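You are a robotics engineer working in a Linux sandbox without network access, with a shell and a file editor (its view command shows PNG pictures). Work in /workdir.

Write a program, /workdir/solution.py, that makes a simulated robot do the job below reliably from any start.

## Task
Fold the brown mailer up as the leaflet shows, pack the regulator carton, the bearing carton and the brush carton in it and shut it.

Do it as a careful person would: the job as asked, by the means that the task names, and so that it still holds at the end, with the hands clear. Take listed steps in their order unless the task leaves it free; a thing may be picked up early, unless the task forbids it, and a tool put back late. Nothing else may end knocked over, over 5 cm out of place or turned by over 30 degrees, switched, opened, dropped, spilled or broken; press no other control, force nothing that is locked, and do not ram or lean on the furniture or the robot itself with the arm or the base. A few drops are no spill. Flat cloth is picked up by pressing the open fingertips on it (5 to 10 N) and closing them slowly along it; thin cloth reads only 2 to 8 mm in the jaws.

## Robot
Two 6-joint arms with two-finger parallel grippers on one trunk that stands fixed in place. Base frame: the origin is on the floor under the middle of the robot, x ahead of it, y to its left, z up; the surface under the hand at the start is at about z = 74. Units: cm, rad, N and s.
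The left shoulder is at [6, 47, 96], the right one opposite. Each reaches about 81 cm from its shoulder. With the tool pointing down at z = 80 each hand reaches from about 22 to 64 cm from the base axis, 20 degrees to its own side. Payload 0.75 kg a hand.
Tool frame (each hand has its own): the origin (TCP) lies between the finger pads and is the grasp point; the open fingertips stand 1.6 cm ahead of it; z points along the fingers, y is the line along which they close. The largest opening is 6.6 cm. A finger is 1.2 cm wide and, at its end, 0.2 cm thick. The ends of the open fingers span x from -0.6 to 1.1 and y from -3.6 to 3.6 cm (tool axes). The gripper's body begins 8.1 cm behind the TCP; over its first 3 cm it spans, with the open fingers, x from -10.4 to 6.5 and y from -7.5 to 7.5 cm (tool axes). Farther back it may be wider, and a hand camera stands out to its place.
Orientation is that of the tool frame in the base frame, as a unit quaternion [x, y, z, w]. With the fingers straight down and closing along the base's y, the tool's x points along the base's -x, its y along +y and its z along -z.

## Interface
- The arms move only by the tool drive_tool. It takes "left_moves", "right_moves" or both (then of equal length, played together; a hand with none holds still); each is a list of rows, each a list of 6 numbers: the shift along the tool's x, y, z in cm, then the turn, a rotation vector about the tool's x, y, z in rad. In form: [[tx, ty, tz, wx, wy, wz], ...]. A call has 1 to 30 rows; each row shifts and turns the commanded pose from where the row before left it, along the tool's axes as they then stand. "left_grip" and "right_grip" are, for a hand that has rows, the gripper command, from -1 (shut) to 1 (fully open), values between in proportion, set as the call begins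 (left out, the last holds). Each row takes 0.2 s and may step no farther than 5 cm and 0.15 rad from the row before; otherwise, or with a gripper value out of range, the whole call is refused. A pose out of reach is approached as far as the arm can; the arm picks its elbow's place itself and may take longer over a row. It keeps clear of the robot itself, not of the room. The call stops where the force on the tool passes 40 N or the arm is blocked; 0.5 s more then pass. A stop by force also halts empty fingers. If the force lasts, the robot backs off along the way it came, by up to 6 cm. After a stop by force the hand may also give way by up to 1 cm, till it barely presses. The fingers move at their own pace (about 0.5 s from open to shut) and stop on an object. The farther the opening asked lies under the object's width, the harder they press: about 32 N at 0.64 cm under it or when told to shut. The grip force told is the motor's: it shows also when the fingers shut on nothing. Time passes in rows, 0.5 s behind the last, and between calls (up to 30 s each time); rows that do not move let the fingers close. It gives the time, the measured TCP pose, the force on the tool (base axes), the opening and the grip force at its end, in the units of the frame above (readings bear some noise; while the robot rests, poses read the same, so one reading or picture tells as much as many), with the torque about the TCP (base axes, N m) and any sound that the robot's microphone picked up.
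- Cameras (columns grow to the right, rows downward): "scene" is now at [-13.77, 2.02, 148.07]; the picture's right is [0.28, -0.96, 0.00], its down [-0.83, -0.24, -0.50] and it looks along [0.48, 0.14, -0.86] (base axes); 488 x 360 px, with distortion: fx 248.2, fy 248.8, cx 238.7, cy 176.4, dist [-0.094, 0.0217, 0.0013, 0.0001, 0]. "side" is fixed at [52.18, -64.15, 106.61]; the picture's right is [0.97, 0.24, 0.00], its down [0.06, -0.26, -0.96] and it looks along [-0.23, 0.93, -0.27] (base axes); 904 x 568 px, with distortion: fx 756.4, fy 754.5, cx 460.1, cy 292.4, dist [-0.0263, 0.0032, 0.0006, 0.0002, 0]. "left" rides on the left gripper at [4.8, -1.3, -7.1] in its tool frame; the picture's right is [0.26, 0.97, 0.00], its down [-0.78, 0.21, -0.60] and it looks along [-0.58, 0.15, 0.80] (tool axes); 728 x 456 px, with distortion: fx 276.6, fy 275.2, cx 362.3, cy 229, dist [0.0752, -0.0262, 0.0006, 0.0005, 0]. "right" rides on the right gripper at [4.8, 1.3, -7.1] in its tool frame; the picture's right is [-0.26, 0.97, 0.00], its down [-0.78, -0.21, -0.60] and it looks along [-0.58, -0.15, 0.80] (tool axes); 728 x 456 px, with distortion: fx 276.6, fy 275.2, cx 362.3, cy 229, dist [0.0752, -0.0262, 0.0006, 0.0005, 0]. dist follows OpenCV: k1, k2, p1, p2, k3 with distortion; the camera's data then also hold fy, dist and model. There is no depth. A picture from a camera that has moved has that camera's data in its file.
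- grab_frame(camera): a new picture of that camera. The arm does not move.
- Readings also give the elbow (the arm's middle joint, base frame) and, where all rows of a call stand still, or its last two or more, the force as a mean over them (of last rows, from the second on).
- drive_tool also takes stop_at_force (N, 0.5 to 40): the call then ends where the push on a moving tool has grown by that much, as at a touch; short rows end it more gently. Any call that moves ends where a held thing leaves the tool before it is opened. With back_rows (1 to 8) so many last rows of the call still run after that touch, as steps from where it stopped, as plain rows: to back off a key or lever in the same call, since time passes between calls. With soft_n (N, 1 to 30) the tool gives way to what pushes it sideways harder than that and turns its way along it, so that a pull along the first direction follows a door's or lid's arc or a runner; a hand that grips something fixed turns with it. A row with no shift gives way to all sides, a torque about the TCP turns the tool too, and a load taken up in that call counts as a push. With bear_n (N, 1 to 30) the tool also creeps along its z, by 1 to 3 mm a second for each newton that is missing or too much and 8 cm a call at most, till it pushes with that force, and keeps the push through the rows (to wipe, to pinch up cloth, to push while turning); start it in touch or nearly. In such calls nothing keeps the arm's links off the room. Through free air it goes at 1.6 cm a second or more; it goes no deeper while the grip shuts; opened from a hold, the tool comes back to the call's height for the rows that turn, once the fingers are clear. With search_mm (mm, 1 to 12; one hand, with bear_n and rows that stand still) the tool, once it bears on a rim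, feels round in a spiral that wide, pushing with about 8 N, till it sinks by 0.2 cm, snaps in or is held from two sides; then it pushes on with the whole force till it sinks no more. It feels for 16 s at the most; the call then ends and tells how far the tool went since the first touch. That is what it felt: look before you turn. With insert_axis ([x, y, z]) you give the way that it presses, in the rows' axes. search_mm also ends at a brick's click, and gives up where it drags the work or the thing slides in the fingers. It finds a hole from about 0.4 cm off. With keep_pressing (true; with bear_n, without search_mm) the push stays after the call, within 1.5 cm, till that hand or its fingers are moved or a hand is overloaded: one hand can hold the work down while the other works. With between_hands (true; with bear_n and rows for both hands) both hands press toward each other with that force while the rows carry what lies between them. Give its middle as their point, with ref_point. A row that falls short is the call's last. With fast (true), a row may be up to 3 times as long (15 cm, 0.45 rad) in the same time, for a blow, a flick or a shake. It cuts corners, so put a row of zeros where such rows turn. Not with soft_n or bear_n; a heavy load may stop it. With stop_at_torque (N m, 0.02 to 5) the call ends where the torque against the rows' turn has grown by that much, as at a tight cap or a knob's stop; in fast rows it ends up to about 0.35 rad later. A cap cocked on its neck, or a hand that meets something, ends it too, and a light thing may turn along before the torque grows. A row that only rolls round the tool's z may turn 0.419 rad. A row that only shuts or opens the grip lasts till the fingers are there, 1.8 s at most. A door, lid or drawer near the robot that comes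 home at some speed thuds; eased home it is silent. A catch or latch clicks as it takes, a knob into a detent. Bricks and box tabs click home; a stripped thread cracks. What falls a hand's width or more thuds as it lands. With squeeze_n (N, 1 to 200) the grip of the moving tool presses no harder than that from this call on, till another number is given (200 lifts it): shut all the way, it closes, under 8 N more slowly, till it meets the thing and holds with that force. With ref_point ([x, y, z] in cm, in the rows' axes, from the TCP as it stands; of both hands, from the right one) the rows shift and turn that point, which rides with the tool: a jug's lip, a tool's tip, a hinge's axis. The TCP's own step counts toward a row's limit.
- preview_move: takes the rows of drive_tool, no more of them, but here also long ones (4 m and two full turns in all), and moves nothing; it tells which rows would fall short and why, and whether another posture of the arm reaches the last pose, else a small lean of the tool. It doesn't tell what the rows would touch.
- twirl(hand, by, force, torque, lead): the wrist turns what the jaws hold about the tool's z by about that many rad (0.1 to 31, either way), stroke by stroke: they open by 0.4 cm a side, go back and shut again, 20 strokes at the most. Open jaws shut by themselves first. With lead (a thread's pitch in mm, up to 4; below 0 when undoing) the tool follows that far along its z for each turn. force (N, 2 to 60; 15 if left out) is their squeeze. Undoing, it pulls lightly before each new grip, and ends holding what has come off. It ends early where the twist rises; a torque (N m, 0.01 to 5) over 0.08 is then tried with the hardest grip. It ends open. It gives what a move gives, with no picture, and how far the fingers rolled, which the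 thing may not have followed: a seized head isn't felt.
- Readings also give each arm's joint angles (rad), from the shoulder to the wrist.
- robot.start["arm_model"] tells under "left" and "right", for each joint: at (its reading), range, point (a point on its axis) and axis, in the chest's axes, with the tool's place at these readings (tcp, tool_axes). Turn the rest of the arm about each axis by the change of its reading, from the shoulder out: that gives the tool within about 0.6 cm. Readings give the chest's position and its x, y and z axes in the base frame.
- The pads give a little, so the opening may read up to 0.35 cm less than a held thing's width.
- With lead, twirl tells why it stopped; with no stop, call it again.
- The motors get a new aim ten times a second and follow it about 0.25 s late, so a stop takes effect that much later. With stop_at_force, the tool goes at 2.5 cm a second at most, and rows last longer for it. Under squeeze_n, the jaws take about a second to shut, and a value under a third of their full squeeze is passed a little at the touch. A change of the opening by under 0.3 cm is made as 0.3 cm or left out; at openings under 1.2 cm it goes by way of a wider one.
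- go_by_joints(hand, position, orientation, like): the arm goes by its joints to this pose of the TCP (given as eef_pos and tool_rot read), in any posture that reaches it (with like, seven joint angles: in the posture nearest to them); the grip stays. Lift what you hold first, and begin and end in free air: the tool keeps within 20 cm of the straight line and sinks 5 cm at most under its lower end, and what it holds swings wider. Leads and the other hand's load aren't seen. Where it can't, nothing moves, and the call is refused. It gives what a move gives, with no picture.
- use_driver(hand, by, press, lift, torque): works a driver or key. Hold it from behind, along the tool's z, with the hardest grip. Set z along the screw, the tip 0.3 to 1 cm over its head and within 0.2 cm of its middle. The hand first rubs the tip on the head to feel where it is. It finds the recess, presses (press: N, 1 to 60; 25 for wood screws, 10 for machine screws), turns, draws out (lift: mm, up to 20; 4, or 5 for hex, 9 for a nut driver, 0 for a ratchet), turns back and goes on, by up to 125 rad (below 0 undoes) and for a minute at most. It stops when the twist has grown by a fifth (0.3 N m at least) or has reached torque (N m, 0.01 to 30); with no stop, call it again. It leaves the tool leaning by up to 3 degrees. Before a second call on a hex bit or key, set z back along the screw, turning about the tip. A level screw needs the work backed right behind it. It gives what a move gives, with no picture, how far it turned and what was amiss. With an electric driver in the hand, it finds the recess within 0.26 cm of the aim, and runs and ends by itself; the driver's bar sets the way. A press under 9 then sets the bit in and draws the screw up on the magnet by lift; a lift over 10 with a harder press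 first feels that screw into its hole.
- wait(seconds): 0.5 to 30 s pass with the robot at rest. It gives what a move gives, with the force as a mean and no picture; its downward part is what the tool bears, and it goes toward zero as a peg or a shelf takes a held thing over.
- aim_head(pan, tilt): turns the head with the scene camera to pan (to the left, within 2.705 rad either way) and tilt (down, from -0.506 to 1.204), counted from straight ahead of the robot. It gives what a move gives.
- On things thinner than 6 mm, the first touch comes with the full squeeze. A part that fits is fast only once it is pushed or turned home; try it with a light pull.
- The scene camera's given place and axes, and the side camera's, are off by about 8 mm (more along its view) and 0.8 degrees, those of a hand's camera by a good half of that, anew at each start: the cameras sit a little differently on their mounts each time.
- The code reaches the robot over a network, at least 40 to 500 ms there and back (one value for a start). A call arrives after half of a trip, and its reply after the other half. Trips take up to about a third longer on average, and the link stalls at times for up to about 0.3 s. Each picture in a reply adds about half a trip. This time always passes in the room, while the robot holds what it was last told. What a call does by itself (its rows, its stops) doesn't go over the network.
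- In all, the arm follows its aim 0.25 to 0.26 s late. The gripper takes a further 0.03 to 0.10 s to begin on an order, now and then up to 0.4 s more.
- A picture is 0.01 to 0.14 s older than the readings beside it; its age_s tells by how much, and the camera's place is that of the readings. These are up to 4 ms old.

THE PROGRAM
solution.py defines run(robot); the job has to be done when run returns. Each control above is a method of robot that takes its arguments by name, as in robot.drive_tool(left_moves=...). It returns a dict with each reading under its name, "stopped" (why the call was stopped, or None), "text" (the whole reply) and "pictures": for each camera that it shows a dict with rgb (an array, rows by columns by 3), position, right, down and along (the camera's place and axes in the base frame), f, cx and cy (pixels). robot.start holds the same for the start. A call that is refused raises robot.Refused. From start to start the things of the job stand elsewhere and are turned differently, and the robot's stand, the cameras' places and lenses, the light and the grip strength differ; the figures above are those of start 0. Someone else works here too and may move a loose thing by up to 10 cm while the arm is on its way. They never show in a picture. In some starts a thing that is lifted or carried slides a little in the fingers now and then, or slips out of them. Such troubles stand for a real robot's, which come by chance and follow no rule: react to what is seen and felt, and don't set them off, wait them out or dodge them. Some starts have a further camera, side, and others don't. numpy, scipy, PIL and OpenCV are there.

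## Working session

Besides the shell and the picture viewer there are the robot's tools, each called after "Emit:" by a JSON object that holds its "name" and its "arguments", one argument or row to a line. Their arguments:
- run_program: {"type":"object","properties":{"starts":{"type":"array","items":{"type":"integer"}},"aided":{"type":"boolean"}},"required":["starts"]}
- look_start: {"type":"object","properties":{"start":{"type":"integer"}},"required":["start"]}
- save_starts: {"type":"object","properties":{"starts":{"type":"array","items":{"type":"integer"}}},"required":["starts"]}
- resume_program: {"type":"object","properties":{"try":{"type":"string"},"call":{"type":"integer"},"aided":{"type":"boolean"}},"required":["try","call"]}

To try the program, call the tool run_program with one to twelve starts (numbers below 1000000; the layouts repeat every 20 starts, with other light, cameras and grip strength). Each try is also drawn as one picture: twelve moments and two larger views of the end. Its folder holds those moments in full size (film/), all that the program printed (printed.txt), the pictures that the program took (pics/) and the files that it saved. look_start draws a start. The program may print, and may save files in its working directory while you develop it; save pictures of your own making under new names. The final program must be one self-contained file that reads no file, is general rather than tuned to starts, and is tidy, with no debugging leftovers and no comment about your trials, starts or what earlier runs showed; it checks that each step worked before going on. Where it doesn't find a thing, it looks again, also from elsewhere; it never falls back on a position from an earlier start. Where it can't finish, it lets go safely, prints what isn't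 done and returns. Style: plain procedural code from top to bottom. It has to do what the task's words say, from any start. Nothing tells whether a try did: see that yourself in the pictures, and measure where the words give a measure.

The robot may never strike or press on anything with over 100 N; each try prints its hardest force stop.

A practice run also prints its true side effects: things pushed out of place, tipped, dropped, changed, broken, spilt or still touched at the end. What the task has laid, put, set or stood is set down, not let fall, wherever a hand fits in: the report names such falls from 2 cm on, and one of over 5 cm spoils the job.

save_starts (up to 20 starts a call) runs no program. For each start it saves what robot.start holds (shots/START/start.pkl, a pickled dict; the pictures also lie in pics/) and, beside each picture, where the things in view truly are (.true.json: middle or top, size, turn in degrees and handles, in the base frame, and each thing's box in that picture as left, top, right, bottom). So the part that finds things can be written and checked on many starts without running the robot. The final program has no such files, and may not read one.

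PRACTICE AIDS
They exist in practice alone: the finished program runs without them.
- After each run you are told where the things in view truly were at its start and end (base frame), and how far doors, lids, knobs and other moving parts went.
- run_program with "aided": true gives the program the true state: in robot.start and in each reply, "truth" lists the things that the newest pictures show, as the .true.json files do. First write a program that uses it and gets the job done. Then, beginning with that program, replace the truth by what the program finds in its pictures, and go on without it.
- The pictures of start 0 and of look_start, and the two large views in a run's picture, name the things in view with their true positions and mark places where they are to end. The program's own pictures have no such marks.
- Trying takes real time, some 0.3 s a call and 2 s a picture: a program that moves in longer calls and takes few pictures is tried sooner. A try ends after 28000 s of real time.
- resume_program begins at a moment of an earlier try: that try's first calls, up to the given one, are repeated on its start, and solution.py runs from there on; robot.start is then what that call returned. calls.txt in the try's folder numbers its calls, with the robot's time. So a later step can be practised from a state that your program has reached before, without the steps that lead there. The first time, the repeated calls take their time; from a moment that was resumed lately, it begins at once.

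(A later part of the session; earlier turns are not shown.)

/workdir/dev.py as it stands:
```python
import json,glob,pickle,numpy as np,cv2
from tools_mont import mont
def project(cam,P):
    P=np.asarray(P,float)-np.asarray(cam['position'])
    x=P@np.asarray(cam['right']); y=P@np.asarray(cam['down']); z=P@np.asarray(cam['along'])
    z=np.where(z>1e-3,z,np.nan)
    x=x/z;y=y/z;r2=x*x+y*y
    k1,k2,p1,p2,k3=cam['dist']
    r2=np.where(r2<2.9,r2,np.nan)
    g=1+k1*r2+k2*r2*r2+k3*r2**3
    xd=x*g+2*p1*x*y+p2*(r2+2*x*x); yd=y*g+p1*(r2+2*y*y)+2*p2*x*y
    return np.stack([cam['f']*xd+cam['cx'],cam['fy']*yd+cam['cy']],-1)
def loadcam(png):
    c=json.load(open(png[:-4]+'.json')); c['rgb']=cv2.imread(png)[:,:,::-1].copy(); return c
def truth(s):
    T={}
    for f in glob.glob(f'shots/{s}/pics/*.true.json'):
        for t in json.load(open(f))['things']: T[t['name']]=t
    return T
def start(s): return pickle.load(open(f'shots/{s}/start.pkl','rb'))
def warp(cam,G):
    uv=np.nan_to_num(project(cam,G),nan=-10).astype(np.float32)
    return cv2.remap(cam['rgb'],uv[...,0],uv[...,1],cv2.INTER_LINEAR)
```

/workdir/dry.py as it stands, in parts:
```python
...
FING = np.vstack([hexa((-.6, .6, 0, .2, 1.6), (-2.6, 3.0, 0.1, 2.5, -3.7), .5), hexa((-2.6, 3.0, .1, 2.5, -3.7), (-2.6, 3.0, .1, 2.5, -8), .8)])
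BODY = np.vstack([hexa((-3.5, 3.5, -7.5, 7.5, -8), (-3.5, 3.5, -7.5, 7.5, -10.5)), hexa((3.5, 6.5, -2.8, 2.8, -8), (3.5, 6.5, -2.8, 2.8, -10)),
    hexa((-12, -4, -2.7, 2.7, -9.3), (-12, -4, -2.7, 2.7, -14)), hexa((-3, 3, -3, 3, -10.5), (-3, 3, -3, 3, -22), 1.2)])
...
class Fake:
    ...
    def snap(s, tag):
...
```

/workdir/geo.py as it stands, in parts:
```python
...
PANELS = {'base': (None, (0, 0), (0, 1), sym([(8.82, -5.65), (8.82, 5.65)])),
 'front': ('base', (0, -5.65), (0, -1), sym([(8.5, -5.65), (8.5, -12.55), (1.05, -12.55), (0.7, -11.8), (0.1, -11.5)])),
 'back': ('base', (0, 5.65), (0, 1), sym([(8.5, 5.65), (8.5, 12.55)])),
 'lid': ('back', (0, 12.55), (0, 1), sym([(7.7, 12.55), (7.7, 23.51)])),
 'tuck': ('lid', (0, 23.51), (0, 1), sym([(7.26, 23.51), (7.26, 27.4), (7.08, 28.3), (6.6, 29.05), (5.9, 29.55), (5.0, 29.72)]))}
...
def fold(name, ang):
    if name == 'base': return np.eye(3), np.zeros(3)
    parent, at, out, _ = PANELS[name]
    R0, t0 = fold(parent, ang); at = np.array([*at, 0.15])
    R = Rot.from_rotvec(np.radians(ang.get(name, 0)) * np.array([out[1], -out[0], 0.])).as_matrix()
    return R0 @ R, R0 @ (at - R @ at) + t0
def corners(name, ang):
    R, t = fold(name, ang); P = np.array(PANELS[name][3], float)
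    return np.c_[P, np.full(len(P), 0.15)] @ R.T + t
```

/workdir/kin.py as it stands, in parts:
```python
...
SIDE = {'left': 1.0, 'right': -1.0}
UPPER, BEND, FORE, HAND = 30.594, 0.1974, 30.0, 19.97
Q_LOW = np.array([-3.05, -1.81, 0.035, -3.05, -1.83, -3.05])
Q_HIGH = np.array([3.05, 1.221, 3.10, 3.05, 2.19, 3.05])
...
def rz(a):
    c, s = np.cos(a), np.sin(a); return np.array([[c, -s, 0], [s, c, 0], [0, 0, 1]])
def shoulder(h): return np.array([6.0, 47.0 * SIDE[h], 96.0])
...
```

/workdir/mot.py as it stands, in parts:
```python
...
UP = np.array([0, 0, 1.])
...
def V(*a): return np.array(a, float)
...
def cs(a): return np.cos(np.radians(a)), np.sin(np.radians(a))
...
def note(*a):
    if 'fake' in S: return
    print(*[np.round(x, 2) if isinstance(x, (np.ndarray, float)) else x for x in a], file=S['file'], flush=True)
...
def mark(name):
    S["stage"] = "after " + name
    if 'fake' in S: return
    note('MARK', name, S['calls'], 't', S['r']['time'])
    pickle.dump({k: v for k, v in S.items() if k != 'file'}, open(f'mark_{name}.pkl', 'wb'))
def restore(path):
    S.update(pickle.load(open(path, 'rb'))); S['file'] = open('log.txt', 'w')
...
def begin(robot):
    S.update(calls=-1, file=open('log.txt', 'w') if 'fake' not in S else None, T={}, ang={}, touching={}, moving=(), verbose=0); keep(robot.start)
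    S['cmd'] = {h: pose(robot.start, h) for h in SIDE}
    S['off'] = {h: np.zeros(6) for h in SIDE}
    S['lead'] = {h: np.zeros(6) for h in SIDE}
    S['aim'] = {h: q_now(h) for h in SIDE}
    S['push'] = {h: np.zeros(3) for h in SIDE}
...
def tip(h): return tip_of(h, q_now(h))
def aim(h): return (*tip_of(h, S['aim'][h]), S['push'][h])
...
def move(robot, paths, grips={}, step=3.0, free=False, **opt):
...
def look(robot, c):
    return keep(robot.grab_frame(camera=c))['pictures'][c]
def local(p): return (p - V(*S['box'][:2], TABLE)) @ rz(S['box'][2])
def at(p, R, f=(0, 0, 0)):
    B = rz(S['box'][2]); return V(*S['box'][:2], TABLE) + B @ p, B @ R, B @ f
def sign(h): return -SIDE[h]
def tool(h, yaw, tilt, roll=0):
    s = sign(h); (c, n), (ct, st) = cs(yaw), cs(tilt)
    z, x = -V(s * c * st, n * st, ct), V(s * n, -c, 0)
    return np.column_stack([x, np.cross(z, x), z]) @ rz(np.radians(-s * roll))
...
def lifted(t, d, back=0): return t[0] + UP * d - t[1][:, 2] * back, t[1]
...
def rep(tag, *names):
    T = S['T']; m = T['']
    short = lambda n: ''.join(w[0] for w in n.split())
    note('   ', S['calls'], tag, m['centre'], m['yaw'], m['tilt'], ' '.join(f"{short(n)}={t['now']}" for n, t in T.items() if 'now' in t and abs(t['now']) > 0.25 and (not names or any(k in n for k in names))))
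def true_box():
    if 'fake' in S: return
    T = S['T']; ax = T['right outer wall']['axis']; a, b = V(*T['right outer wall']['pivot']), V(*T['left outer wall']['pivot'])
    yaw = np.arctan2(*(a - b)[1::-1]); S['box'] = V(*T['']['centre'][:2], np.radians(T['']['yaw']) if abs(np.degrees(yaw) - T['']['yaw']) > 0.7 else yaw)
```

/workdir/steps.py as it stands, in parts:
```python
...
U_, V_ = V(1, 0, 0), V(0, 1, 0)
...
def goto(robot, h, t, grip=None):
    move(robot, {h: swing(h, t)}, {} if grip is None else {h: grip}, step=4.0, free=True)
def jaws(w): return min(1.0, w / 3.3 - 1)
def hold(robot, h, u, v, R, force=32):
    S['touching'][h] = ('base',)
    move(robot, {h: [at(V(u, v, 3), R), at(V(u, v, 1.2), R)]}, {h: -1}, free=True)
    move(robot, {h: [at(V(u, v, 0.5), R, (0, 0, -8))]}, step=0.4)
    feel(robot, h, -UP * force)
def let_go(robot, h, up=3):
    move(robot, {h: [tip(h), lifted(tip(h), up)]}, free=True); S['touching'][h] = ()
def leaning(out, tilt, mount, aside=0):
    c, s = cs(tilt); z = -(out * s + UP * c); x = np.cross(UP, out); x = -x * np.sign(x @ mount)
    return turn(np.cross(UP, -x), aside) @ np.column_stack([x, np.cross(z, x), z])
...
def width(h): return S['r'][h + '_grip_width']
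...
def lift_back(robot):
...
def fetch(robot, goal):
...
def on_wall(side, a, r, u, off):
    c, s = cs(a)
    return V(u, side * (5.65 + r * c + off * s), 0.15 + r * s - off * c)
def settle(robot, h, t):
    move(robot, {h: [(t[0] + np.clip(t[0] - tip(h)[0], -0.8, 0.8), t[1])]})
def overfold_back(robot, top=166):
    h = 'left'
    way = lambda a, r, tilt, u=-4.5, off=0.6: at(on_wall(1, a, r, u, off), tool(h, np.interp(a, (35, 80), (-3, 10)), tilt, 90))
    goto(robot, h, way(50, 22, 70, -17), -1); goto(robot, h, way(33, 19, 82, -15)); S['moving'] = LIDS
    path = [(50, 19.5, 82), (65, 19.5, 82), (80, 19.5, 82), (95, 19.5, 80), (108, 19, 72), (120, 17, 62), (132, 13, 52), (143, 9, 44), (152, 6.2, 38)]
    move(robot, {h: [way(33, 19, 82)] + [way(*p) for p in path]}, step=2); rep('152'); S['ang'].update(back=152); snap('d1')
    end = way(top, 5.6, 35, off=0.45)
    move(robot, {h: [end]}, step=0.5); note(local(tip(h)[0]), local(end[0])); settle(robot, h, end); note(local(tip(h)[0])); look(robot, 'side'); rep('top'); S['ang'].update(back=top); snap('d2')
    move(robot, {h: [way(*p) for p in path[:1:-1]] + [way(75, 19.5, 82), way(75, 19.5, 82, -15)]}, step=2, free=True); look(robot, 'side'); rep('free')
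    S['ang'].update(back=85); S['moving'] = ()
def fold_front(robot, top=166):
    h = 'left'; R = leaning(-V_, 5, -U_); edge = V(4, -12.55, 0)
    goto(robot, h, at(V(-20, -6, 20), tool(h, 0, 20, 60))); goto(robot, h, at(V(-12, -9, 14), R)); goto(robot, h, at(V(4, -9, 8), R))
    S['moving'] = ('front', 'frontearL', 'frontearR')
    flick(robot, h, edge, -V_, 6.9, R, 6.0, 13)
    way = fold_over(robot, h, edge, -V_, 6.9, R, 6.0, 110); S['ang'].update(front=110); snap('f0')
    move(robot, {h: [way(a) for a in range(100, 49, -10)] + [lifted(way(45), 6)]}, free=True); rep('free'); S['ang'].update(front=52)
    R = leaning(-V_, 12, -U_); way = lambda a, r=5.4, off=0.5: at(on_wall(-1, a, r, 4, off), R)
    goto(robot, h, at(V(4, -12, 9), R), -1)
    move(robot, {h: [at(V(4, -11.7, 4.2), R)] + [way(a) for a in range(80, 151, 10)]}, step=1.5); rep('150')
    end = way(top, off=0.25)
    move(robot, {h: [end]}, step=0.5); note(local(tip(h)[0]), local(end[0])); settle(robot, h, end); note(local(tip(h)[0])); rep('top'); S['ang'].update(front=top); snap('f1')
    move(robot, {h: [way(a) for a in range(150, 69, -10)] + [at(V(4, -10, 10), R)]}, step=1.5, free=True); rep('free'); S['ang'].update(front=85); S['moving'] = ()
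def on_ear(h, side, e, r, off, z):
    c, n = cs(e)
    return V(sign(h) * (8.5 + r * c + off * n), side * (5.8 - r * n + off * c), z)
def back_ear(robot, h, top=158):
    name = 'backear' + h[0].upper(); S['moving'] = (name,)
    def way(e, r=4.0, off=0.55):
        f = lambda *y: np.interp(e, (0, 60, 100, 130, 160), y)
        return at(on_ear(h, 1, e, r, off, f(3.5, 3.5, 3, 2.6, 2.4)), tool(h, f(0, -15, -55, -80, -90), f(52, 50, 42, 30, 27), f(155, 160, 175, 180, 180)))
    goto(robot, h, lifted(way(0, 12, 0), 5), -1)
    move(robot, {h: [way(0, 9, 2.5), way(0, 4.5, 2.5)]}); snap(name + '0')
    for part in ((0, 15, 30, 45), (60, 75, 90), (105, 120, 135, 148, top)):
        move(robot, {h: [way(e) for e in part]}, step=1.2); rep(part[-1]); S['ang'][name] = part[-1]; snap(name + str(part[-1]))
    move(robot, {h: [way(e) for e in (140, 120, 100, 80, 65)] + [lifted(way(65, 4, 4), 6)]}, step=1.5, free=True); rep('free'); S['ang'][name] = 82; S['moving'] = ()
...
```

View /workdir/tmp/a.png

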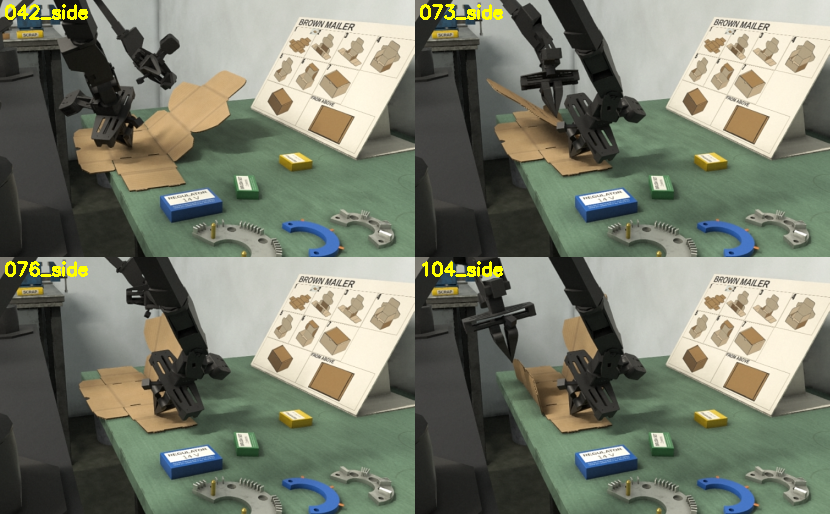

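```bash
cd /workdir; head -c 1500 runs/021_start10/calls.txt; ls runs/021_start10 runs/021_start10/pics | head -40; python - <<'E'
import pickle
S=pickle.load(open('runs/021_start10/mark_f.pkl','rb'))
for k,v in S['T'].items():
    if 'ear' in k or 'outer' in k or 'front wall' in k: print(k,v)
E
```

```text
1 2.4 s drive_tool
2 5.8 s drive_tool
3 6.9 s drive_tool
4 8.1 s drive_tool
5 9.0 s drive_tool
6 9.1 s grab_frame
7 10.3 s drive_tool
8 11.4 s drive_tool
9 12.2 s drive_tool
10 13.9 s drive_tool
11 14.8 s drive_tool
12 16.7 s drive_tool
13 18.4 s drive_tool
14 20.0 s drive_tool
15 21.8 s drive_tool
16 23.3 s drive_tool
17 24.1 s drive_tool
18 27.4 s drive_tool
19 28.8 s drive_tool
20 30.2 s drive_tool
21 31.7 s drive_tool
22 37.9 s drive_tool
23 39.2 s drive_tool
24 40.7 s drive_tool
25 41.7 s drive_tool
26 44.6 s drive_tool
27 46.4 s drive_tool
28 49.5 s drive_tool
29 51.9 s drive_tool
30 54.3 s drive_tool
31 57.7 s drive_tool
32 57.7 s grab_frame
33 63.5 s drive_tool
34 70.1 s drive_tool
35 76.7 s drive_tool
36 81.4 s drive_tool
37 82.6 s drive_tool
38 84.5 s drive_tool
39 85.9 s drive_tool
40 88.3 s drive_tool
41 92.8 s drive_tool
42 95.2 s drive_tool
43 98.2 s drive_tool
44 98.2 s grab_frame
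45 99.8 s drive_tool
46 101.0 s drive_tool
47 101.9 s drive_tool
48 108.5 s drive_tool
49 110.2 s drive_tool
50 111.4 s drive_tool
51 117.9 s drive_tool
52 118.9 s drive_tool
53 120.2 s drive_tool
54 121.0 s drive_tool
55 121.1 s grab_frame
56 126.9 s drive_tool
57 126.9 s grab_frame
58 130.7 s drive_tool
59 137.3 s drive_tool
60 139.0 s drive_tool
61 140.2 s drive_tool
62 141.3 s drive_tool
63 142.1 s drive_tool
64 144.1 s drive_tool
65 144.8 s drive_tool
66 146.6 s drive_tool
67 148.6 s drive_tool
68 150.3 s drive_tool
69 152.1 s drive_tool
70 153.4 s drive_tool
71 154.2 s drive_tooruns/021_start10:
calls.txt
film
film.png
log.txt
mark_c.pkl
mark_d.pkl
mark_f.pkl
pics
printed.txt
solution.py

runs/021_start10/pics:
042_side.json
042_side.png
060_scene.json
060_scene.png
073_side.json
073_side.png
076_side.json
076_side.png
104_side.json
104_side.png
bearing carton {'name': 'bearing carton', 'centre': [62.8, -21.8, 74.8], 'size': [4.6, 4.6, 1.7], 'yaw': 87.0, 'tilt': 0, 'foot_top_z': [74.0, 75.7]}
front wall {'name': 'brown mailer front wall', 'centre': [32.3, 6.3, 77.5], 'moves': 'turns', 'axis': [-0.01, 1.0, 0.0], 'pivot': [33.0, 6.3, 74.1], 'now': 78.7, 'shut_open': [90.0, 0.0]}
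right outer wall {'name': 'brown mailer right outer wall', 'centre': [38.7, -6.0, 74.1], 'moves': 'turns', 'axis': [-1.0, -0.01, 0.0], 'pivot': [38.7, -2.5, 74.1], 'now': -0.1, 'shut_open': [90.0, 0.0]}
left outer wall {'name': 'brown mailer left outer wall', 'centre': [38.5, 18.6, 74.2], 'moves': 'turns', 'axis': [1.0, 0.01, 0.0], 'pivot': [38.6, 15.1, 74.2], 'now': 0.1, 'shut_open': [90.0, 0.0]}
right front ear {'name': 'brown mailer right front ear', 'centre': [32.1, -4.7, 77.3], 'handles': [[31.9, -6.6, 76.9]], 'moves': 'turns', 'axis': [-0.2, 0.0, 0.98], 'pivot': [32.3, -2.2, 77.6], 'now': -7.5, 'shut_open': [90.0, 0.0]}
right back ear {'name': 'brown mailer right back ear', 'centre': [45.2, -4.7, 77.3], 'handles': [[45.2, -6.6, 76.9]], 'moves': 'turns', 'axis': [-0.23, 0.0, -0.97], 'pivot': [45.1, -2.1, 77.6], 'now': -2.7, 'shut_open': [90.0, 0.0]}
left front ear {'name': 'brown mailer left front ear', 'centre': [31.9, 17.3, 77.3], 'handles': [[31.8, 19.2, 76.9]], 'moves': 'turns', 'axis': [0.2, 0.0, -0.98], 'pivot': [32.2, 14.8, 77.6], 'now': -7.4, 'shut_open': [90.0, 0.0]}
left back ear {'name': 'brown mailer left back ear', 'centre': [44.3, 17.6, 77.4], 'handles': [[44.3, 19.5, 77.0]], 'moves': 'turns', 'axis': [0.22, 0.01, 0.98], 'pivot': [44.3, 15.1, 77.6], 'now': -2.8, 'shut_open': [90.0, 0.0]}
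```

```bash
cd /workdir
cat > plan.py <<'E'
import numpy as np, itertools
from scipy import ndimage
from kin import *
from geo import *
from mot import tool, V, cs, turn, unit, UP, sign
from dry import FING, BODY
import cv2
G0 = np.array([-42., -34, -1]); H = 0.4; N = (211, 171, 100)
def samples(name, ang):
    P = np.array(PANELS[name][3], np.float32); lo, hi = P.min(0), P.max(0)
    X, Y = np.meshgrid(np.arange(lo[0], hi[0] + .1, .2), np.arange(lo[1], hi[1] + .1, .2)); Q = np.c_[X.ravel(), Y.ravel()]
    from matplotlib_free import inside
    Q = Q[inside(Q, P)]; R, t = fold(name, ang); return np.c_[Q, np.full(len(Q), .15)] @ R.T + t
def field(ang, names, extra=None):
    from scipy.spatial import cKDTree
    P = [samples(n, ang) for n in names if corners(n, ang)[:, 2].max() > 0.6] + ([extra] if extra is not None else [])
    if not P: return lambda Q: np.full(Q.shape[:-1], 9.)
    P = np.vstack(P); lo = P.min(0) - 3; n = ((P.max(0) + 3 - lo) / 0.3).astype(int) + 1
    g = np.ones(n, bool); g[tuple(((P - lo) / 0.3).round().astype(int).T)] = False
    D = (ndimage.distance_transform_edt(g) * 0.3 - 0.15).astype(np.float32); lo = lo.astype(np.float32)
    def f(Q):
        I = np.clip(((Q - lo) / np.float32(0.3) + np.float32(.5)).astype(np.int32), 0, (n - 1).astype(np.int32)); return D[I[..., 0], I[..., 1], I[..., 2]]
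    return f
def ikv(h, p, R):
    s = -SIDE[h]; d = p - R[:, :, 2] * HAND - shoulder(h)
    az = np.arctan2(d[:, 1], d[:, 0]); r = np.hypot(d[:, 0], d[:, 1]); L = np.hypot(r, d[:, 2])
    up = np.arctan2(r, d[:, 2]) - np.arccos(np.clip((UPPER**2 + L*L - FORE**2) / (2*UPPER*L), -1, 1))
    fo = np.arctan2(r - UPPER*np.sin(up), d[:, 2] - UPPER*np.cos(up))
    M = Rot.from_euler('ZY', np.c_[az, fo]).as_matrix().transpose(0, 2, 1) @ R
    b = np.arccos(np.clip(M[:, 2, 2], -1, 1)); a = np.arctan2(M[:, 1, 2], M[:, 0, 2]); c = np.arctan2(M[:, 2, 1], -M[:, 2, 0])
    q = np.c_[s*az, up - BEND, fo - up + BEND, s*a, b, s*c]
    m = np.minimum(np.minimum(q - Q_LOW, Q_HIGH - q).min(1) * 8, (60.6 - L) / 1.5)
    return q, np.minimum(m, (b - 0.15) * 8)
def grid(yaws=range(-180, 180, 15), tilts=range(0, 91, 8), rolls=range(-180, 180, 15)):
    return [(y, t, r) for t in tilts for y in (yaws if t else [0]) for r in rolls]
def cloud(w):
    F = FING[::2]; return np.vstack([F + [0, w/2, 0], (F + [0, w/2, 0]) * [1, -1, 1]]) - [0, 0, 1.6], BODY[::2] - [0, 0, 1.6]
def hand_points(p, R, w=0): return np.vstack(cloud(w)) @ R.T + p
def score(way, O, hands=('left', 'right'), boxes=((38.5, 1, -90), (38.5, 7, -90)), other=None):
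    """way: list of dict(p, ang, w, work, finger(0,+-1)), for the RIGHT side if both hands; returns dict of tables"""
    h0 = 'right' if 'right' in hands else 'left'
    R = np.array([tool(h0, *o) for o in O]); out = {k: [] for k in ('body', 'finger', 'flank', 'table', 'beam', 'ik')}; Qs = []
    for wp in way:
        w = wp.get('w', 0); F, B = [c.astype(np.float32) for c in cloud(w)]; work = wp.get('work', ())
        p = wp['p'](R) if callable(wp['p']) else np.tile(wp['p'], (len(R), 1))
        X = lambda C: (np.einsum('nij,kj->nki', R.astype(np.float32), C, optimize=True) + p[:, None].astype(np.float32))
        f0 = field(wp['ang'], [n for n in PANELS if n not in work], other); f1 = field(wp['ang'], work)
        XB, XF = X(B), X(F); far = F[:, 2] < -wp.get('free', 3)
        out['body'].append(np.minimum(f0(XB).min(1), f1(XB).min(1))); out['finger'].append(f0(XF).min(1) + 0.3); out['flank'].append(f1(XF[:, far]).min(1) + 1.0)
        out['table'].append(np.minimum(XB[..., 2].min(1) - 0.5, XF[:, F[:, 2] < -3, 2].min(1) + 0.7))
        beam, ikm, qs = [], [], []
        for b in boxes:
            Bm = rz(np.radians(b[2])); x = b[0] + XB @ Bm[0].astype(np.float32)
            beam.append(np.hypot(np.maximum(x - 17.7, 0), np.maximum(XB[..., 2] - 9.3, 0)).min(1) - 1)
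            for h in hands:
                Rh, ph = (R, p) if h == h0 else (R * np.array([-1, 1, 1])[:, None] * [1, -1, 1], p * [-1, 1, 1])
                Rw = Bm @ Rh; q, m = ikv(h, ph @ Bm.T + [b[0], b[1], 74] - 1.6 * Rw[:, :, 2], Rw); ikm.append(m); qs.append(q)
        out['beam'].append(np.min(beam, 0)); out['ik'].append(np.min(ikm, 0)); Qs.append(np.concatenate(qs, 1))
    return {k: np.array(v) for k, v in out.items()}, np.array(Qs)
def best(way, O, n=6, **k):
    T, Q = score(way, O, **k); tot = np.min([v for v in T.values()], 0); jump = np.abs(np.diff(Q, axis=0)).max((0, 2)) if len(way) > 1 else np.zeros(len(O))
    s = tot.min(0) + 0.1 * np.mean([np.minimum(v.min(0), 3) for v in T.values()], 0) - 9 * (jump > 2.5)
    for i in np.argsort(-s)[:n]: print(O[i], ' '.join(f'{k} {v[:, i].min():.1f}@{v[:, i].argmin()}' for k, v in T.items()))
    return T, Q, tot
def route(O, T, Q, tot, maxdq=0.6, cap=1.5):
    cost = np.maximum(cap - tot, 0) ** 2 * 4; keepi = [np.argsort(c)[:900] for c in cost]; acc = cost[0][keepi[0]]; back = []
    for k in range(1, len(tot)):
        d = np.abs(Q[k][keepi[k]][:, None, :] - Q[k-1][keepi[k-1]][None]).max(2); c = acc[None] + d ** 2 + 99 * (d > maxdq)
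        back.append(c.argmin(1)); acc = c.min(1) + cost[k][keepi[k]]
    j = [acc.argmin()]
    for b in back[::-1]: j.append(b[j[-1]])
    for k, i in enumerate(j[::-1]):
        i = keepi[k][i]; print(k, O[i], ' '.join(f'{n} {v[k, i]:.1f}' for n, v in T.items()))
E
cat > matplotlib_free.py <<'E'
import numpy as np
def inside(Q, P):
    A, B = P, np.roll(P, -1, 0); D = B - A; Q = Q + 1e-4; d = Q[:, None] - A
    cr = ((A[:, 1] > Q[:, None, 1]) != (B[:, 1] > Q[:, None, 1])) & (d[..., 0] < D[:, 0] * d[..., 1] / np.where(D[:, 1] == 0, 1e-9, D[:, 1]))
    return cr.sum(1) % 2 == 1
E
cat > tmp/p1.py <<'E'
import sys; sys.path.insert(0,'/workdir')
from plan import *
from steps import on_ear
import time
for z in (3,4.5):
    t=time.time()
    way=[dict(p=on_ear('right',1,e,4.0,0.7,z),ang=dict(back=83,front=83,backearR=e),work=('backearR',)) for e in (0,30,60,90,115,135,152)]
    O=grid(range(-105,46,15),range(16,81,8))
    T,Q,tot=best(way,O); route(O,T,Q,tot); print(time.time()-t)
E
python tmp/p1.py
```

```text
(-15, 56, 0) body 0.7@6 finger 1.7@6 flank 1.8@6 table 1.7@0 beam 13.0@3 ik 2.7@6
(-75, 40, -90) body 0.7@0 finger 1.0@4 flank 1.6@2 table 3.1@0 beam 2.5@3 ik 1.4@0
(-90, 32, -90) body 0.8@0 finger 0.7@0 flank 1.1@0 table 5.4@0 beam 3.2@3 ik 2.3@6
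(-75, 32, -135) body 0.7@0 finger 0.7@0 flank 1.6@0 table 5.2@0 beam 3.8@3 ik 0.9@0
(-15, 56, 75) body 0.4@6 finger 1.1@6 flank 1.8@6 table 2.5@0 beam 11.2@3 ik 2.7@6
(-15, 56, 165) body 0.4@6 finger 1.1@6 flank 1.8@6 table 1.2@0 beam 7.0@3 ik 2.7@6
0 (-75, 40, -75) body 1.2 finger 1.7 flank 1.7 table 3.0 beam 7.9 ik 1.4
1 (-75, 40, -90) body 1.1 finger 3.4 flank 1.8 table 3.1 beam 5.1 ik 1.6
2 (-90, 40, -105) body 1.4 finger 2.1 flank 1.5 table 3.0 beam 3.2 ik 3.2
3 (-75, 32, -120) body 2.2 finger 2.2 flank 1.5 table 5.3 beam 3.3 ik 1.5
4 (-75, 32, -120) body 1.8 finger 2.2 flank 1.8 table 5.3 beam 3.3 ik 1.7
5 (-90, 32, -105) body 1.7 finger 2.5 flank 2.1 table 5.2 beam 3.8 ik 2.6
6 (-90, 32, -105) body 1.7 finger 2.5 flank 2.2 table 5.2 beam 4.6 ik 2.3
2.0040862560272217
(-75, 40, -75) body 1.5@1 finger 1.2@0 flank 2.7@2 table 4.5@0 beam 3.2@3 ik 1.3@0
(-75, 40, -90) body 1.8@0 finger 1.2@0 flank 2.6@2 table 4.6@0 beam 2.5@3 ik 1.3@0
(-90, 40, 90) body 1.1@6 finger 1.1@0 flank 2.8@0 table 6.7@0 beam 9.6@3 ik 2.5@6
(-30, 56, -165) body 1.1@6 finger 2.3@6 flank 2.8@0 table 2.6@0 beam 4.1@3 ik 1.5@6
(-60, 48, -120) body 1.1@5 finger 1.7@0 flank 2.8@2 table 2.6@0 beam 2.2@3 ik 1.3@0
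(-75, 40, 135) body 1.1@0 finger 1.0@0 flank 2.8@0 table 6.3@0 beam 7.8@3 ik 1.3@0
0 (-75, 40, -90) body 1.8 finger 1.2 flank 2.8 table 4.6 beam 7.2 ik 1.3
1 (-75, 40, -90) body 2.6 finger 3.1 flank 2.8 table 4.6 beam 5.1 ik 1.5
2 (-75, 40, -90) body 2.6 finger 3.1 flank 2.6 table 4.6 beam 3.4 ik 1.8
3 (-75, 40, -90) body 2.8 finger 2.1 flank 3.0 table 4.6 beam 2.5 ik 2.0
4 (-75, 40, -90) body 2.6 finger 2.1 flank 3.4 table 4.6 beam 2.6 ik 2.1
5 (-75, 40, -90) body 2.5 finger 2.5 flank 3.5 table 4.6 beam 3.2 ik 2.2
6 (-75, 40, -90) body 2.1 finger 2.6 flank 3.7 table 4.6 beam 4.0 ik 2.2
1.882934331893921
```

```bash
cd /workdir; python - <<'E'
s=open('plan.py').read()
s=s.replace("out['flank'].append(f1(XF[:, far]).min(1) + 1.0)","out['flank'].append(np.minimum(f1(XF[:, far]).min(1) + 1.0, 9 if 'n' not in wp else 2 + 10 * (-R[:, :, 2] @ wp['n'] - wp.get('least', 0))))")
open('plan.py','w').write(s)
E
cat > tmp/p1.py <<'E'
import sys; sys.path.insert(0,'/workdir')
from plan import *
from steps import on_ear
import time
for z in (3,4):
    way=[dict(p=on_ear('right',1,e,4.0,0.7,z),ang=dict(back=83,front=83,backearR=e),work=('backearR',),n=V(cs(e)[1],cs(e)[0],0),least=np.interp(e,(0,150),(-0.3,0.35))) for e in (0,30,60,90,115,135,152)]
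    O=grid(range(-90,31,10),range(24,81,6))
    T,Q,tot=best(way,O); route(O,T,Q,tot)
E
python tmp/p1.py
```

```text
(-10, 60, 0) body 0.9@6 finger 1.4@6 flank 1.8@6 table 0.8@0 beam 13.8@3 ik 3.1@6
(-20, 60, -180) body 0.7@6 finger 1.8@6 flank 2.0@0 table 0.8@0 beam 5.4@3 ik 3.0@6
(-20, 54, 75) body 0.6@6 finger 1.4@6 flank 1.8@6 table 2.9@0 beam 10.6@3 ik 1.9@6
(-20, 54, 0) body 0.5@5 finger 1.8@6 flank 2.0@0 table 2.1@0 beam 12.3@3 ik 1.9@6
(-20, 54, -165) body 0.5@6 finger 2.0@6 flank 1.9@0 table 1.5@0 beam 5.8@3 ik 1.9@6
(-20, 54, 165) body 0.5@5 finger 1.4@6 flank 1.9@0 table 1.7@0 beam 6.6@3 ik 1.9@6
0 (-20, 54, -165) body 2.1 finger 3.2 flank 1.9 table 1.5 beam 10.5 ik 2.9
1 (-20, 54, -165) body 2.5 finger 3.7 flank 2.2 table 1.5 beam 8.4 ik 3.0
2 (-20, 54, -165) body 2.5 finger 4.0 flank 2.5 table 1.5 beam 6.7 ik 2.8
3 (-20, 54, -165) body 2.7 finger 3.8 flank 3.1 table 1.5 beam 5.8 ik 2.6
4 (-20, 54, -165) body 2.1 finger 3.5 flank 3.1 table 1.5 beam 5.9 ik 2.3
5 (-20, 54, -165) body 1.3 finger 2.8 flank 2.8 table 1.5 beam 6.5 ik 2.1
6 (-20, 60, -180) body 0.7 finger 1.8 flank 2.4 table 0.8 beam 6.9 ik 3.0
(-20, 60, 75) body 1.2@6 finger 1.7@6 flank 2.0@0 table 2.7@0 beam 10.4@3 ik 2.9@6
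(-30, 54, -165) body 1.0@6 finger 2.2@6 flank 1.0@0 table 2.5@0 beam 4.2@3 ik 1.2@6
(-20, 60, -15) body 0.8@6 finger 1.8@6 flank 2.0@0 table 1.2@0 beam 11.9@3 ik 2.9@6
(-20, 60, 0) body 0.7@6 finger 2.0@6 flank 2.0@0 table 1.8@0 beam 12.1@3 ik 2.9@6
(-20, 60, -180) body 0.7@6 finger 1.9@6 flank 2.0@0 table 1.8@0 beam 5.4@3 ik 2.9@6
(-20, 54, 165) body 0.6@5 finger 1.7@6 flank 2.2@6 table 2.7@0 beam 7.0@3 ik 1.8@6
0 (-10, 66, 75) body 2.5 finger 3.4 flank 2.6 table 1.5 beam 16.5 ik 3.2
1 (-10, 66, 75) body 2.5 finger 3.7 flank 3.0 table 1.5 beam 14.4 ik 3.5
2 (-10, 66, 75) body 2.5 finger 4.1 flank 3.3 table 1.5 beam 12.6 ik 3.6
3 (-10, 66, 75) body 2.8 finger 3.6 flank 3.8 table 1.5 beam 11.8 ik 3.5
4 (-10, 66, 75) body 2.0 finger 2.8 flank 3.5 table 1.5 beam 11.8 ik 3.3
5 (-10, 66, 75) body 1.4 finger 2.0 flank 2.8 table 1.5 beam 12.4 ik 3.2
6 (-20, 60, 75) body 1.2 finger 1.7 flank 2.3 table 2.7 beam 11.9 ik 2.9
```

```bash
cd /workdir; cat > tmp/p1.py <<'E'
import sys; sys.path.insert(0,'/workdir')
from plan import *
for z in (4,5,5.8):
  for ue in (5.4,6.0):
    def P(u,v,w): return lambda R: V(u,v,z)+R[:,:,1]*np.sign(R[:,1,1])[:,None]*w/2
    spec=[(0,12.6,7,5),(45,12,3.5,5),(90,8.9,1.8,5),(115,6.8,1.8,5),(138,ue,3.1,3.5),(155,ue,4.4,2.1)]
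    way=[dict(p=P(u,v,w),w=w,ang=dict(back=84,front=84,backearR=e),work=('backearR','back'),free=9) for e,u,v,w in spec]
    O=grid(range(-10,11,5),range(50,91,4),range(75,106,5))
    print(z,ue); T,Q,tot=best(way,O,3)
E
python tmp/p1.py
```

```text
4 5.4
(-5, 66, 85) body 0.2@4 finger 0.2@4 flank 3.5@2 table 1.6@0 beam 15.3@2 ik 2.5@5
(5, 66, 85) body 0.2@3 finger 0.6@5 flank 3.5@2 table 1.6@0 beam 17.2@2 ik 2.0@5
(-10, 66, 95) body 0.2@4 finger 0.2@3 flank 3.5@2 table 1.9@5 beam 14.7@2 ik 1.7@2
4 6.0
(-10, 74, 90) body 0.9@5 finger 0.6@4 flank 3.5@2 table 0.5@0 beam 14.5@2 ik 1.6@2
(-5, 74, 90) body 0.6@5 finger 0.5@5 flank 3.5@2 table 0.5@0 beam 15.5@2 ik 2.1@2
(-10, 70, 85) body 0.4@5 finger 0.5@5 flank 3.5@2 table 0.8@0 beam 14.3@2 ik 2.6@5
5 5.4
(-5, 74, 75) body 0.4@5 finger 0.5@5 flank 3.5@2 table 0.3@0 beam 15.0@2 ik 2.2@5
(0, 78, 85) body 0.5@4 finger 0.5@4 flank 3.5@1 table 0.3@0 beam 16.4@2 ik 1.8@5
(5, 78, 90) body 0.3@4 finger 0.5@4 flank 3.5@0 table 0.7@0 beam 17.4@2 ik 1.5@5
5 6.0
(10, 78, 90) body 0.7@4 finger 0.6@4 flank 3.5@0 table 0.7@0 beam 18.2@2 ik 1.1@0
(-10, 70, 80) body 0.8@5 finger 0.5@4 flank 3.5@2 table 1.5@0 beam 14.2@2 ik 2.8@5
(-10, 74, 80) body 1.2@4 finger 0.5@5 flank 3.5@2 table 0.7@0 beam 14.1@2 ik 2.5@5
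5.8 5.4
(5, 78, 85) body 0.5@4 finger 0.5@4 flank 3.5@2 table 1.1@0 beam 17.3@2 ik 1.6@0
(0, 78, 80) body 0.6@4 finger 0.5@4 flank 3.5@2 table 0.7@0 beam 16.2@2 ik 1.9@0
(5, 78, 80) body 0.4@5 finger 0.5@5 flank 3.5@2 table 0.7@0 beam 17.1@2 ik 1.6@0
5.8 6.0
(10, 78, 80) body 0.8@4 finger 0.6@5 flank 3.5@2 table 0.7@0 beam 18.0@2 ik 1.2@0
(0, 74, 80) body 0.7@4 finger 0.5@4 flank 3.5@3 table 1.5@0 beam 16.2@2 ik 2.2@0
(0, 74, 75) body 0.7@5 finger 0.5@5 flank 3.5@2 table 1.1@0 beam 16.0@2 ik 2.2@0
```

```bash
cd /workdir; python - <<'E'
s=open('steps.py').read()
i=s.index('def settle'); j=s.index('def overfold_back')
s=s[:i]+'''def settle(robot, h, t, n=2, most=1.0):
    for _ in range(n):
        miss = t[0] - tip(h)[0]
        if np.linalg.norm(miss) < 0.25: break
        move(robot, {h: [(aim(h)[0] + miss * min(1, most / np.linalg.norm(miss)), t[1], aim(h)[2])]}, step=0.5)
        rep(f"miss {(tip(h)[0] - t[0]).round(2)} F {S['r'][h + '_contact_force']}", 'front', 'back')
def normal(side, a): return V(0, -side * cs(a)[1], cs(a)[0])
'''+s[j:]
s=s.replace("def overfold_back(robot, top=166)","def overfold_back(robot, top=156)").replace("def fold_front(robot, top=166)","def fold_front(robot, top=156)")
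s=s.replace("way = lambda a, r, tilt, u=-4.5, off=0.6: at(on_wall(1, a, r, u, off), tool(h, np.interp(a, (35, 80), (-3, 10)), tilt, 90))","way = lambda a, r, tilt, u=-4.5, off=0.6: at(on_wall(1, a, r, u, off), tool(h, np.interp(a, (35, 80), (-3, 10)), tilt, 90), normal(1, a) * np.clip(a - 40, 0, 120) * 0.24 / r)")
s=s.replace("(132, 13, 52), (143, 9, 44), (152, 6.2, 38)]","(130, 13, 52), (138, 9.5, 44), (145, 7.0, 38)]").replace("end = way(top, 5.6, 35, off=0.45)","end = way(top, 6.2, 35, off=0.45)")
s=s.replace("at(on_wall(-1, a, r, 4, off), R)","at(on_wall(-1, a, r, 4, off), R, normal(-1, a) * np.clip(a - 50, 0, 120) * 0.27 / r)").replace("range(80, 151, 10)","range(80, 141, 10)").replace("range(150, 69, -10)","range(140, 69, -10)")
s=s.replace("note(local(tip(h)[0]), local(end[0])); settle(robot, h, end); note(local(tip(h)[0]));","settle(robot, h, end, 3);")
i=s.index('def back_ear')
s=s[:i]+'''def back_ear(robot, h, top=155):
    name = 'backear' + h[0].upper(); S['moving'] = (name,); R = tool(h, -20, 60, 75)
    def way(e, r=4.2, off=0.8):
        z = np.interp(e, (0, 110, 155), (4.2, 4.2, 3.0))
        return at(on_ear(h, 1, e, r, off, z), R, -V(sign(h) * cs(e)[1], cs(e)[0], 0) * np.interp(e, (0, 155), (0, 2.5)))
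    goto(robot, h, lifted(way(0, 12, 0), 5), -1)
    move(robot, {h: [way(0, 9, 3), way(0, 4.2, 3)]}); snap(name + '0')
    for part in ((0, 15, 30, 45, 60, 75, 90), (105, 120), (135,), (145, top)):
        move(robot, {h: [way(e) for e in part]}, step=1.0); rep(part[-1], 'back'); S['ang'][name] = part[-1]; snap(name + str(part[-1]))
    settle(robot, h, way(top))
    move(robot, {h: [way(e) for e in (140, 120, 100, 80, 65)] + [lifted(way(65, 4, 7), 4)]}, step=1.5, free=True); rep('free'); S['ang'][name] = 85; S['moving'] = ()
def front_ear(robot, h, gap=2.2):
    name = 'frontear' + h[0].upper(); S['moving'] = (name,); s = sign(h)
    R = leaning(-V_, 0, -s * U_)
    way = lambda u, v, w=5.4, z=4.0: at(V(s * u, v - w / 2, z), R)
    goto(robot, h, at(V(s * 19, -6, 14), tool(h, 0, 15, 100))); goto(robot, h, way(12.6, -9.5, z=10), jaws(5.4))
    move(robot, {h: [way(12.6, -9.5)]}); snap(name + '0')
    move(robot, {h: [way(12.8, -6), way(12.6, -3.5), way(11.5, -1.9), way(9.5, -1.6)]}, step=1.2); rep('80', 'front')
    move(robot, {h: [way(7, -1.6), way(5.6, -1.9)]}, step=1.0); rep('120', 'front'); S['ang'][name] = 125; snap(name + '1')
    for u, w in ((5.0, 3.8), (4.6, gap)):
        move(robot, {h: [way(u, -6.2 + w, w)] * 3}, {h: jaws(w)}); rep(f'squeezed {width(h)}', 'front')
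    S['ang'][name] = 155; snap(name + 'q')
    move(robot, {h: [way(5.6, -1.6)] * 3 + [way(9.5, -1.6), way(12, -2), way(13, -3, z=11)]}, {h: jaws(5.4)}, step=1.5, free=True); rep('free'); S['ang'][name] = 85; S['moving'] = ()
'''
open('steps.py','w').write(s)
E
cat > solution.py <<'E'
import sys; sys.path.insert(0,'/workdir')
from steps import *
def run(robot):
    begin(robot)
    if 'fake' in S:
        S['box']=V(35.5,1.3,np.radians(-92.65)); lift_back(robot); fetch(robot,V(38.5,7,np.radians(-90)))
    else: restore('/workdir/runs/021_start10/mark_c.pkl')
    overfold_back(robot); mark('d')
    fold_front(robot); look(robot,'scene'); true_box(); mark('f')
    goto(robot,'left',at(V(-20,-6,14),tool('left',0,25,90)))
    back_ear(robot,'left'); mark('e1')
    front_ear(robot,'left'); look(robot,'side'); mark('e2')
    goto(robot,'left',at(V(-17,0,8),tool('left',10,38))); hold(robot,'left',-14.8,0,tool('left',10,38)); let_go(robot,'right',8); mark('e3')
    back_ear(robot,'right')
    front_ear(robot,'right'); look(robot,'side'); look(robot,'scene'); mark('e4')
E
python dry.py 10 | grep -v snap
```

```text
   call 47 None {'l:table': 0.3}
   call 82 after f {'l:table': 0.9}
   call 83 after f {'l:table': 0.9}
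   call 84 after f {'l:table': 0.7}
   call 85 after f {'l:table': 0.3, 'lb:frontearL': 0.6}
   call 86 after f {'l:table': -0.3, 'lb:frontearL': -0.1, 'lb:wingL': 0.5}
   call 87 after f {'l:table': 0.1, 'lb:frontearL': 0.4}
   call 91 after e1 {'lf:front': 0.7}
   call 92 after e1 {'lf:front': 0.7}
   call 93 after e1 {'lf:front': -0.1}
   call 94 after e1 {'lf:front': -0.1}
   call 95 after e1 {'lf:front': 0.7}
   call 103 after e3 {'r:table': 0.9}
   call 104 after e3 {'r:table': 0.9}
   call 105 after e3 {'r:table': 0.7}
   call 106 after e3 {'r:table': 0.3, 'rb:frontearR': 0.6}
   call 107 after e3 {'r:table': -0.3, 'rb:frontearR': -0.1, 'rb:wingR': 0.5}
   call 108 after e3 {'r:table': 0.1, 'rb:frontearR': 0.4}
   call 112 after e3 {'rf:front': 0.7}
   call 113 after e3 {'rf:front': 0.7}
   call 114 after e3 {'rf:front': -0.1}
   call 115 after e3 {'rf:front': -0.1}
   call 116 after e3 {'rf:front': 0.7}
time 263 calls 118
```

```bash
cd /workdir; sed -i 's/R = tool(h, -20, 60, 75)/R = tool(h, -14, 58, 76)/; s/(4.2, 4.2, 3.0))/(4.4, 4.4, 3.4))/' steps.py; python dry.py 10 | grep -v snap | sed -n 2,8p
```

```text
   call 86 after f {'l:table': 0.6, 'lf:back': 1.0, 'lf:wingL': 0.7, 'lb:frontearL': 0.5, 'lb:wingL': 0.1}
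   call 87 after f {'l:table': 0.9, 'lb:wingL': 0.8}
   call 91 after e1 {'lf:front': 0.7}
   call 92 after e1 {'lf:front': 0.7}
   call 93 after e1 {'lf:front': -0.1}
   call 94 after e1 {'lf:front': -0.1}
   call 95 after e1 {'lf:front': 0.7}
```

Emit:
{"name": "resume_program", "arguments": {
  "try": "runs/021_start10",
  "call": 47,
  "aided": true
}}

```text
start 10: the program ran to its end; ended at 262 s after 81 calls; force stops 1, the hardest at 44 N; side effects: mailer right front ear is still touched; mailer left inner is still touched; picture: runs/022_start10/film.png
truly, at the start (base frame, cm): brown mailer middle [35.5, 1.3, 74.1], turned -93.0 degrees; regulator carton middle [36.8, -30.8, 75.0], turned 1.0 degrees; brown mailer inside top [35.9, 1.3, 74.3], turned -93.0 degrees; bearing carton middle [62.8, -21.8, 74.8], turned 87.0 degrees; brush carton middle [48.1, -28.0, 74.8], turned 67.0 degrees; brown mailer front wall middle [26.4, 1.7, 74.1], turned to -0.0 degrees (shut 90.0, open 0.0); brown mailer back wall middle [44.6, 0.9, 74.1], turned to -0.0 degrees (shut 90.0, open 0.0); brown mailer right outer wall middle [34.9, -10.9, 74.1], turned to -0.0 degrees (shut 90.0, open 0.0); brown mailer left outer wall middle [36.0, 13.6, 74.1], turned to -0.0 degrees (shut 90.0, open 0.0); large heat sink middle [39.2, -43.3, 75.4], turned -84.0 degrees; brown mailer right front ear middle [26.0, -9.3, 74.1], turned to -0.0 degrees (shut 90.0, open 0.0); brown mailer right back ear middle [43.9, -10.1, 74.1], turned to 0.0 degrees (shut 90.0, open 0.0); brown mailer left front ear middle [27.0, 12.7, 74.1], turned to -0.0 degrees (shut 90.0, open 0.0); lead frame middle [49.9, -44.6, 74.4], turned -98.0 degrees; brown mailer left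 back ear middle [44.9, 11.9, 74.1], turned to 0.0 degrees (shut 90.0, open 0.0); brown mailer right wall top middle [34.8, -14.7, 74.1], turned to 0.0 degrees (shut 90.0, open 0.0)
truly, at the end (base frame, cm): brown mailer middle [37.0, 4.3, 78.4], turned -85.0 degrees; regulator carton middle [36.8, -30.8, 75.0], turned 1.0 degrees; bearing carton middle [62.8, -21.8, 74.8], turned 87.0 degrees; brush carton middle [48.1, -28.0, 74.8], turned 67.0 degrees; brown mailer left wall top middle [35.4, 19.9, 74.9], turned to 6.9 degrees (shut 90.0, open 0.0); brown mailer left inner wall middle [35.2, 23.6, 74.9], turned to 9.8 degrees (shut 90.0, open 0.0); brown mailer right front ear middle [34.2, -6.3, 83.6], turned to 8.6 degrees (shut 90.0, open 0.0); brown mailer left outer wall middle [35.9, 16.3, 76.0], turned to -8.0 degrees (shut 90.0, open 0.0); brown mailer left back ear middle [41.0, 14.3, 80.2], turned to 74.2 degrees (shut 90.0, open 0.0); brown mailer right outer wall middle [38.1, -7.8, 80.2], turned to -1.9 degrees (shut 90.0, open 0.0); brown mailer left front ear middle [31.7, 15.4, 80.5], turned to -3.2 degrees (shut 90.0, open 0.0); brown mailer right wall top middle [38.5, -11.5, 80.6], turned to 1.2 degrees (shut 90.0, open 0.0); brown mailer front wall middle [32.9, 4.6, 82.2], turned to 107.6 degrees (shut 90.0, open 0.0); brown mailer right back ear middle [42.7, -3.8, 83.0], turned to 73.2 degrees (shut 90.0, open 0.0); brown mailer right inner wall middle [38.8, -15.2, 81.2], turned to 1.2 degrees (shut 90.0, open 0.0); brown mailer left lid wing middle [46.3, 16.9, 87.3], turned to 19.8 degrees (shut 90.0, open 0.0)
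truly, parts that move: brown mailer front wall turns from 90 (shut) to 0 (open) degrees: -0 at the start, -0.1 to 153.4 on the way, 107.6 at the end; brown mailer back wall turns from 90 (shut) to 0 (open) degrees: -0 at the start, -0 to 149.2 on the way, 67.3 at the end; brown mailer right outer wall turns from 90 (shut) to 0 (open) degrees: -0 at the start, -9.4 to 0.4 on the way, -1.9 at the end; brown mailer left outer wall turns from 90 (shut) to 0 (open) degrees: -0 at the start, -8.2 to 2.5 on the way, -8 at the end; brown mailer right front ear turns from 90 (shut) to 0 (open) degrees: -0 at the start, -38.1 to 15.7 on the way, 8.6 at the end; brown mailer right back ear turns from 90 (shut) to 0 (open) degrees: 0 at the start, -28.7 to 136.9 on the way, 73.2 at the end; brown mailer left front ear turns from 90 (shut) to 0 (open) degrees: -0 at the start, -38.1 to 0.4 on the way, -3.2 at the end; brown mailer left back ear turns from 90 (shut) to 0 (open) degrees: 0 at the start, -28.7 to 138.9 on the way, 74.2 at the end
```

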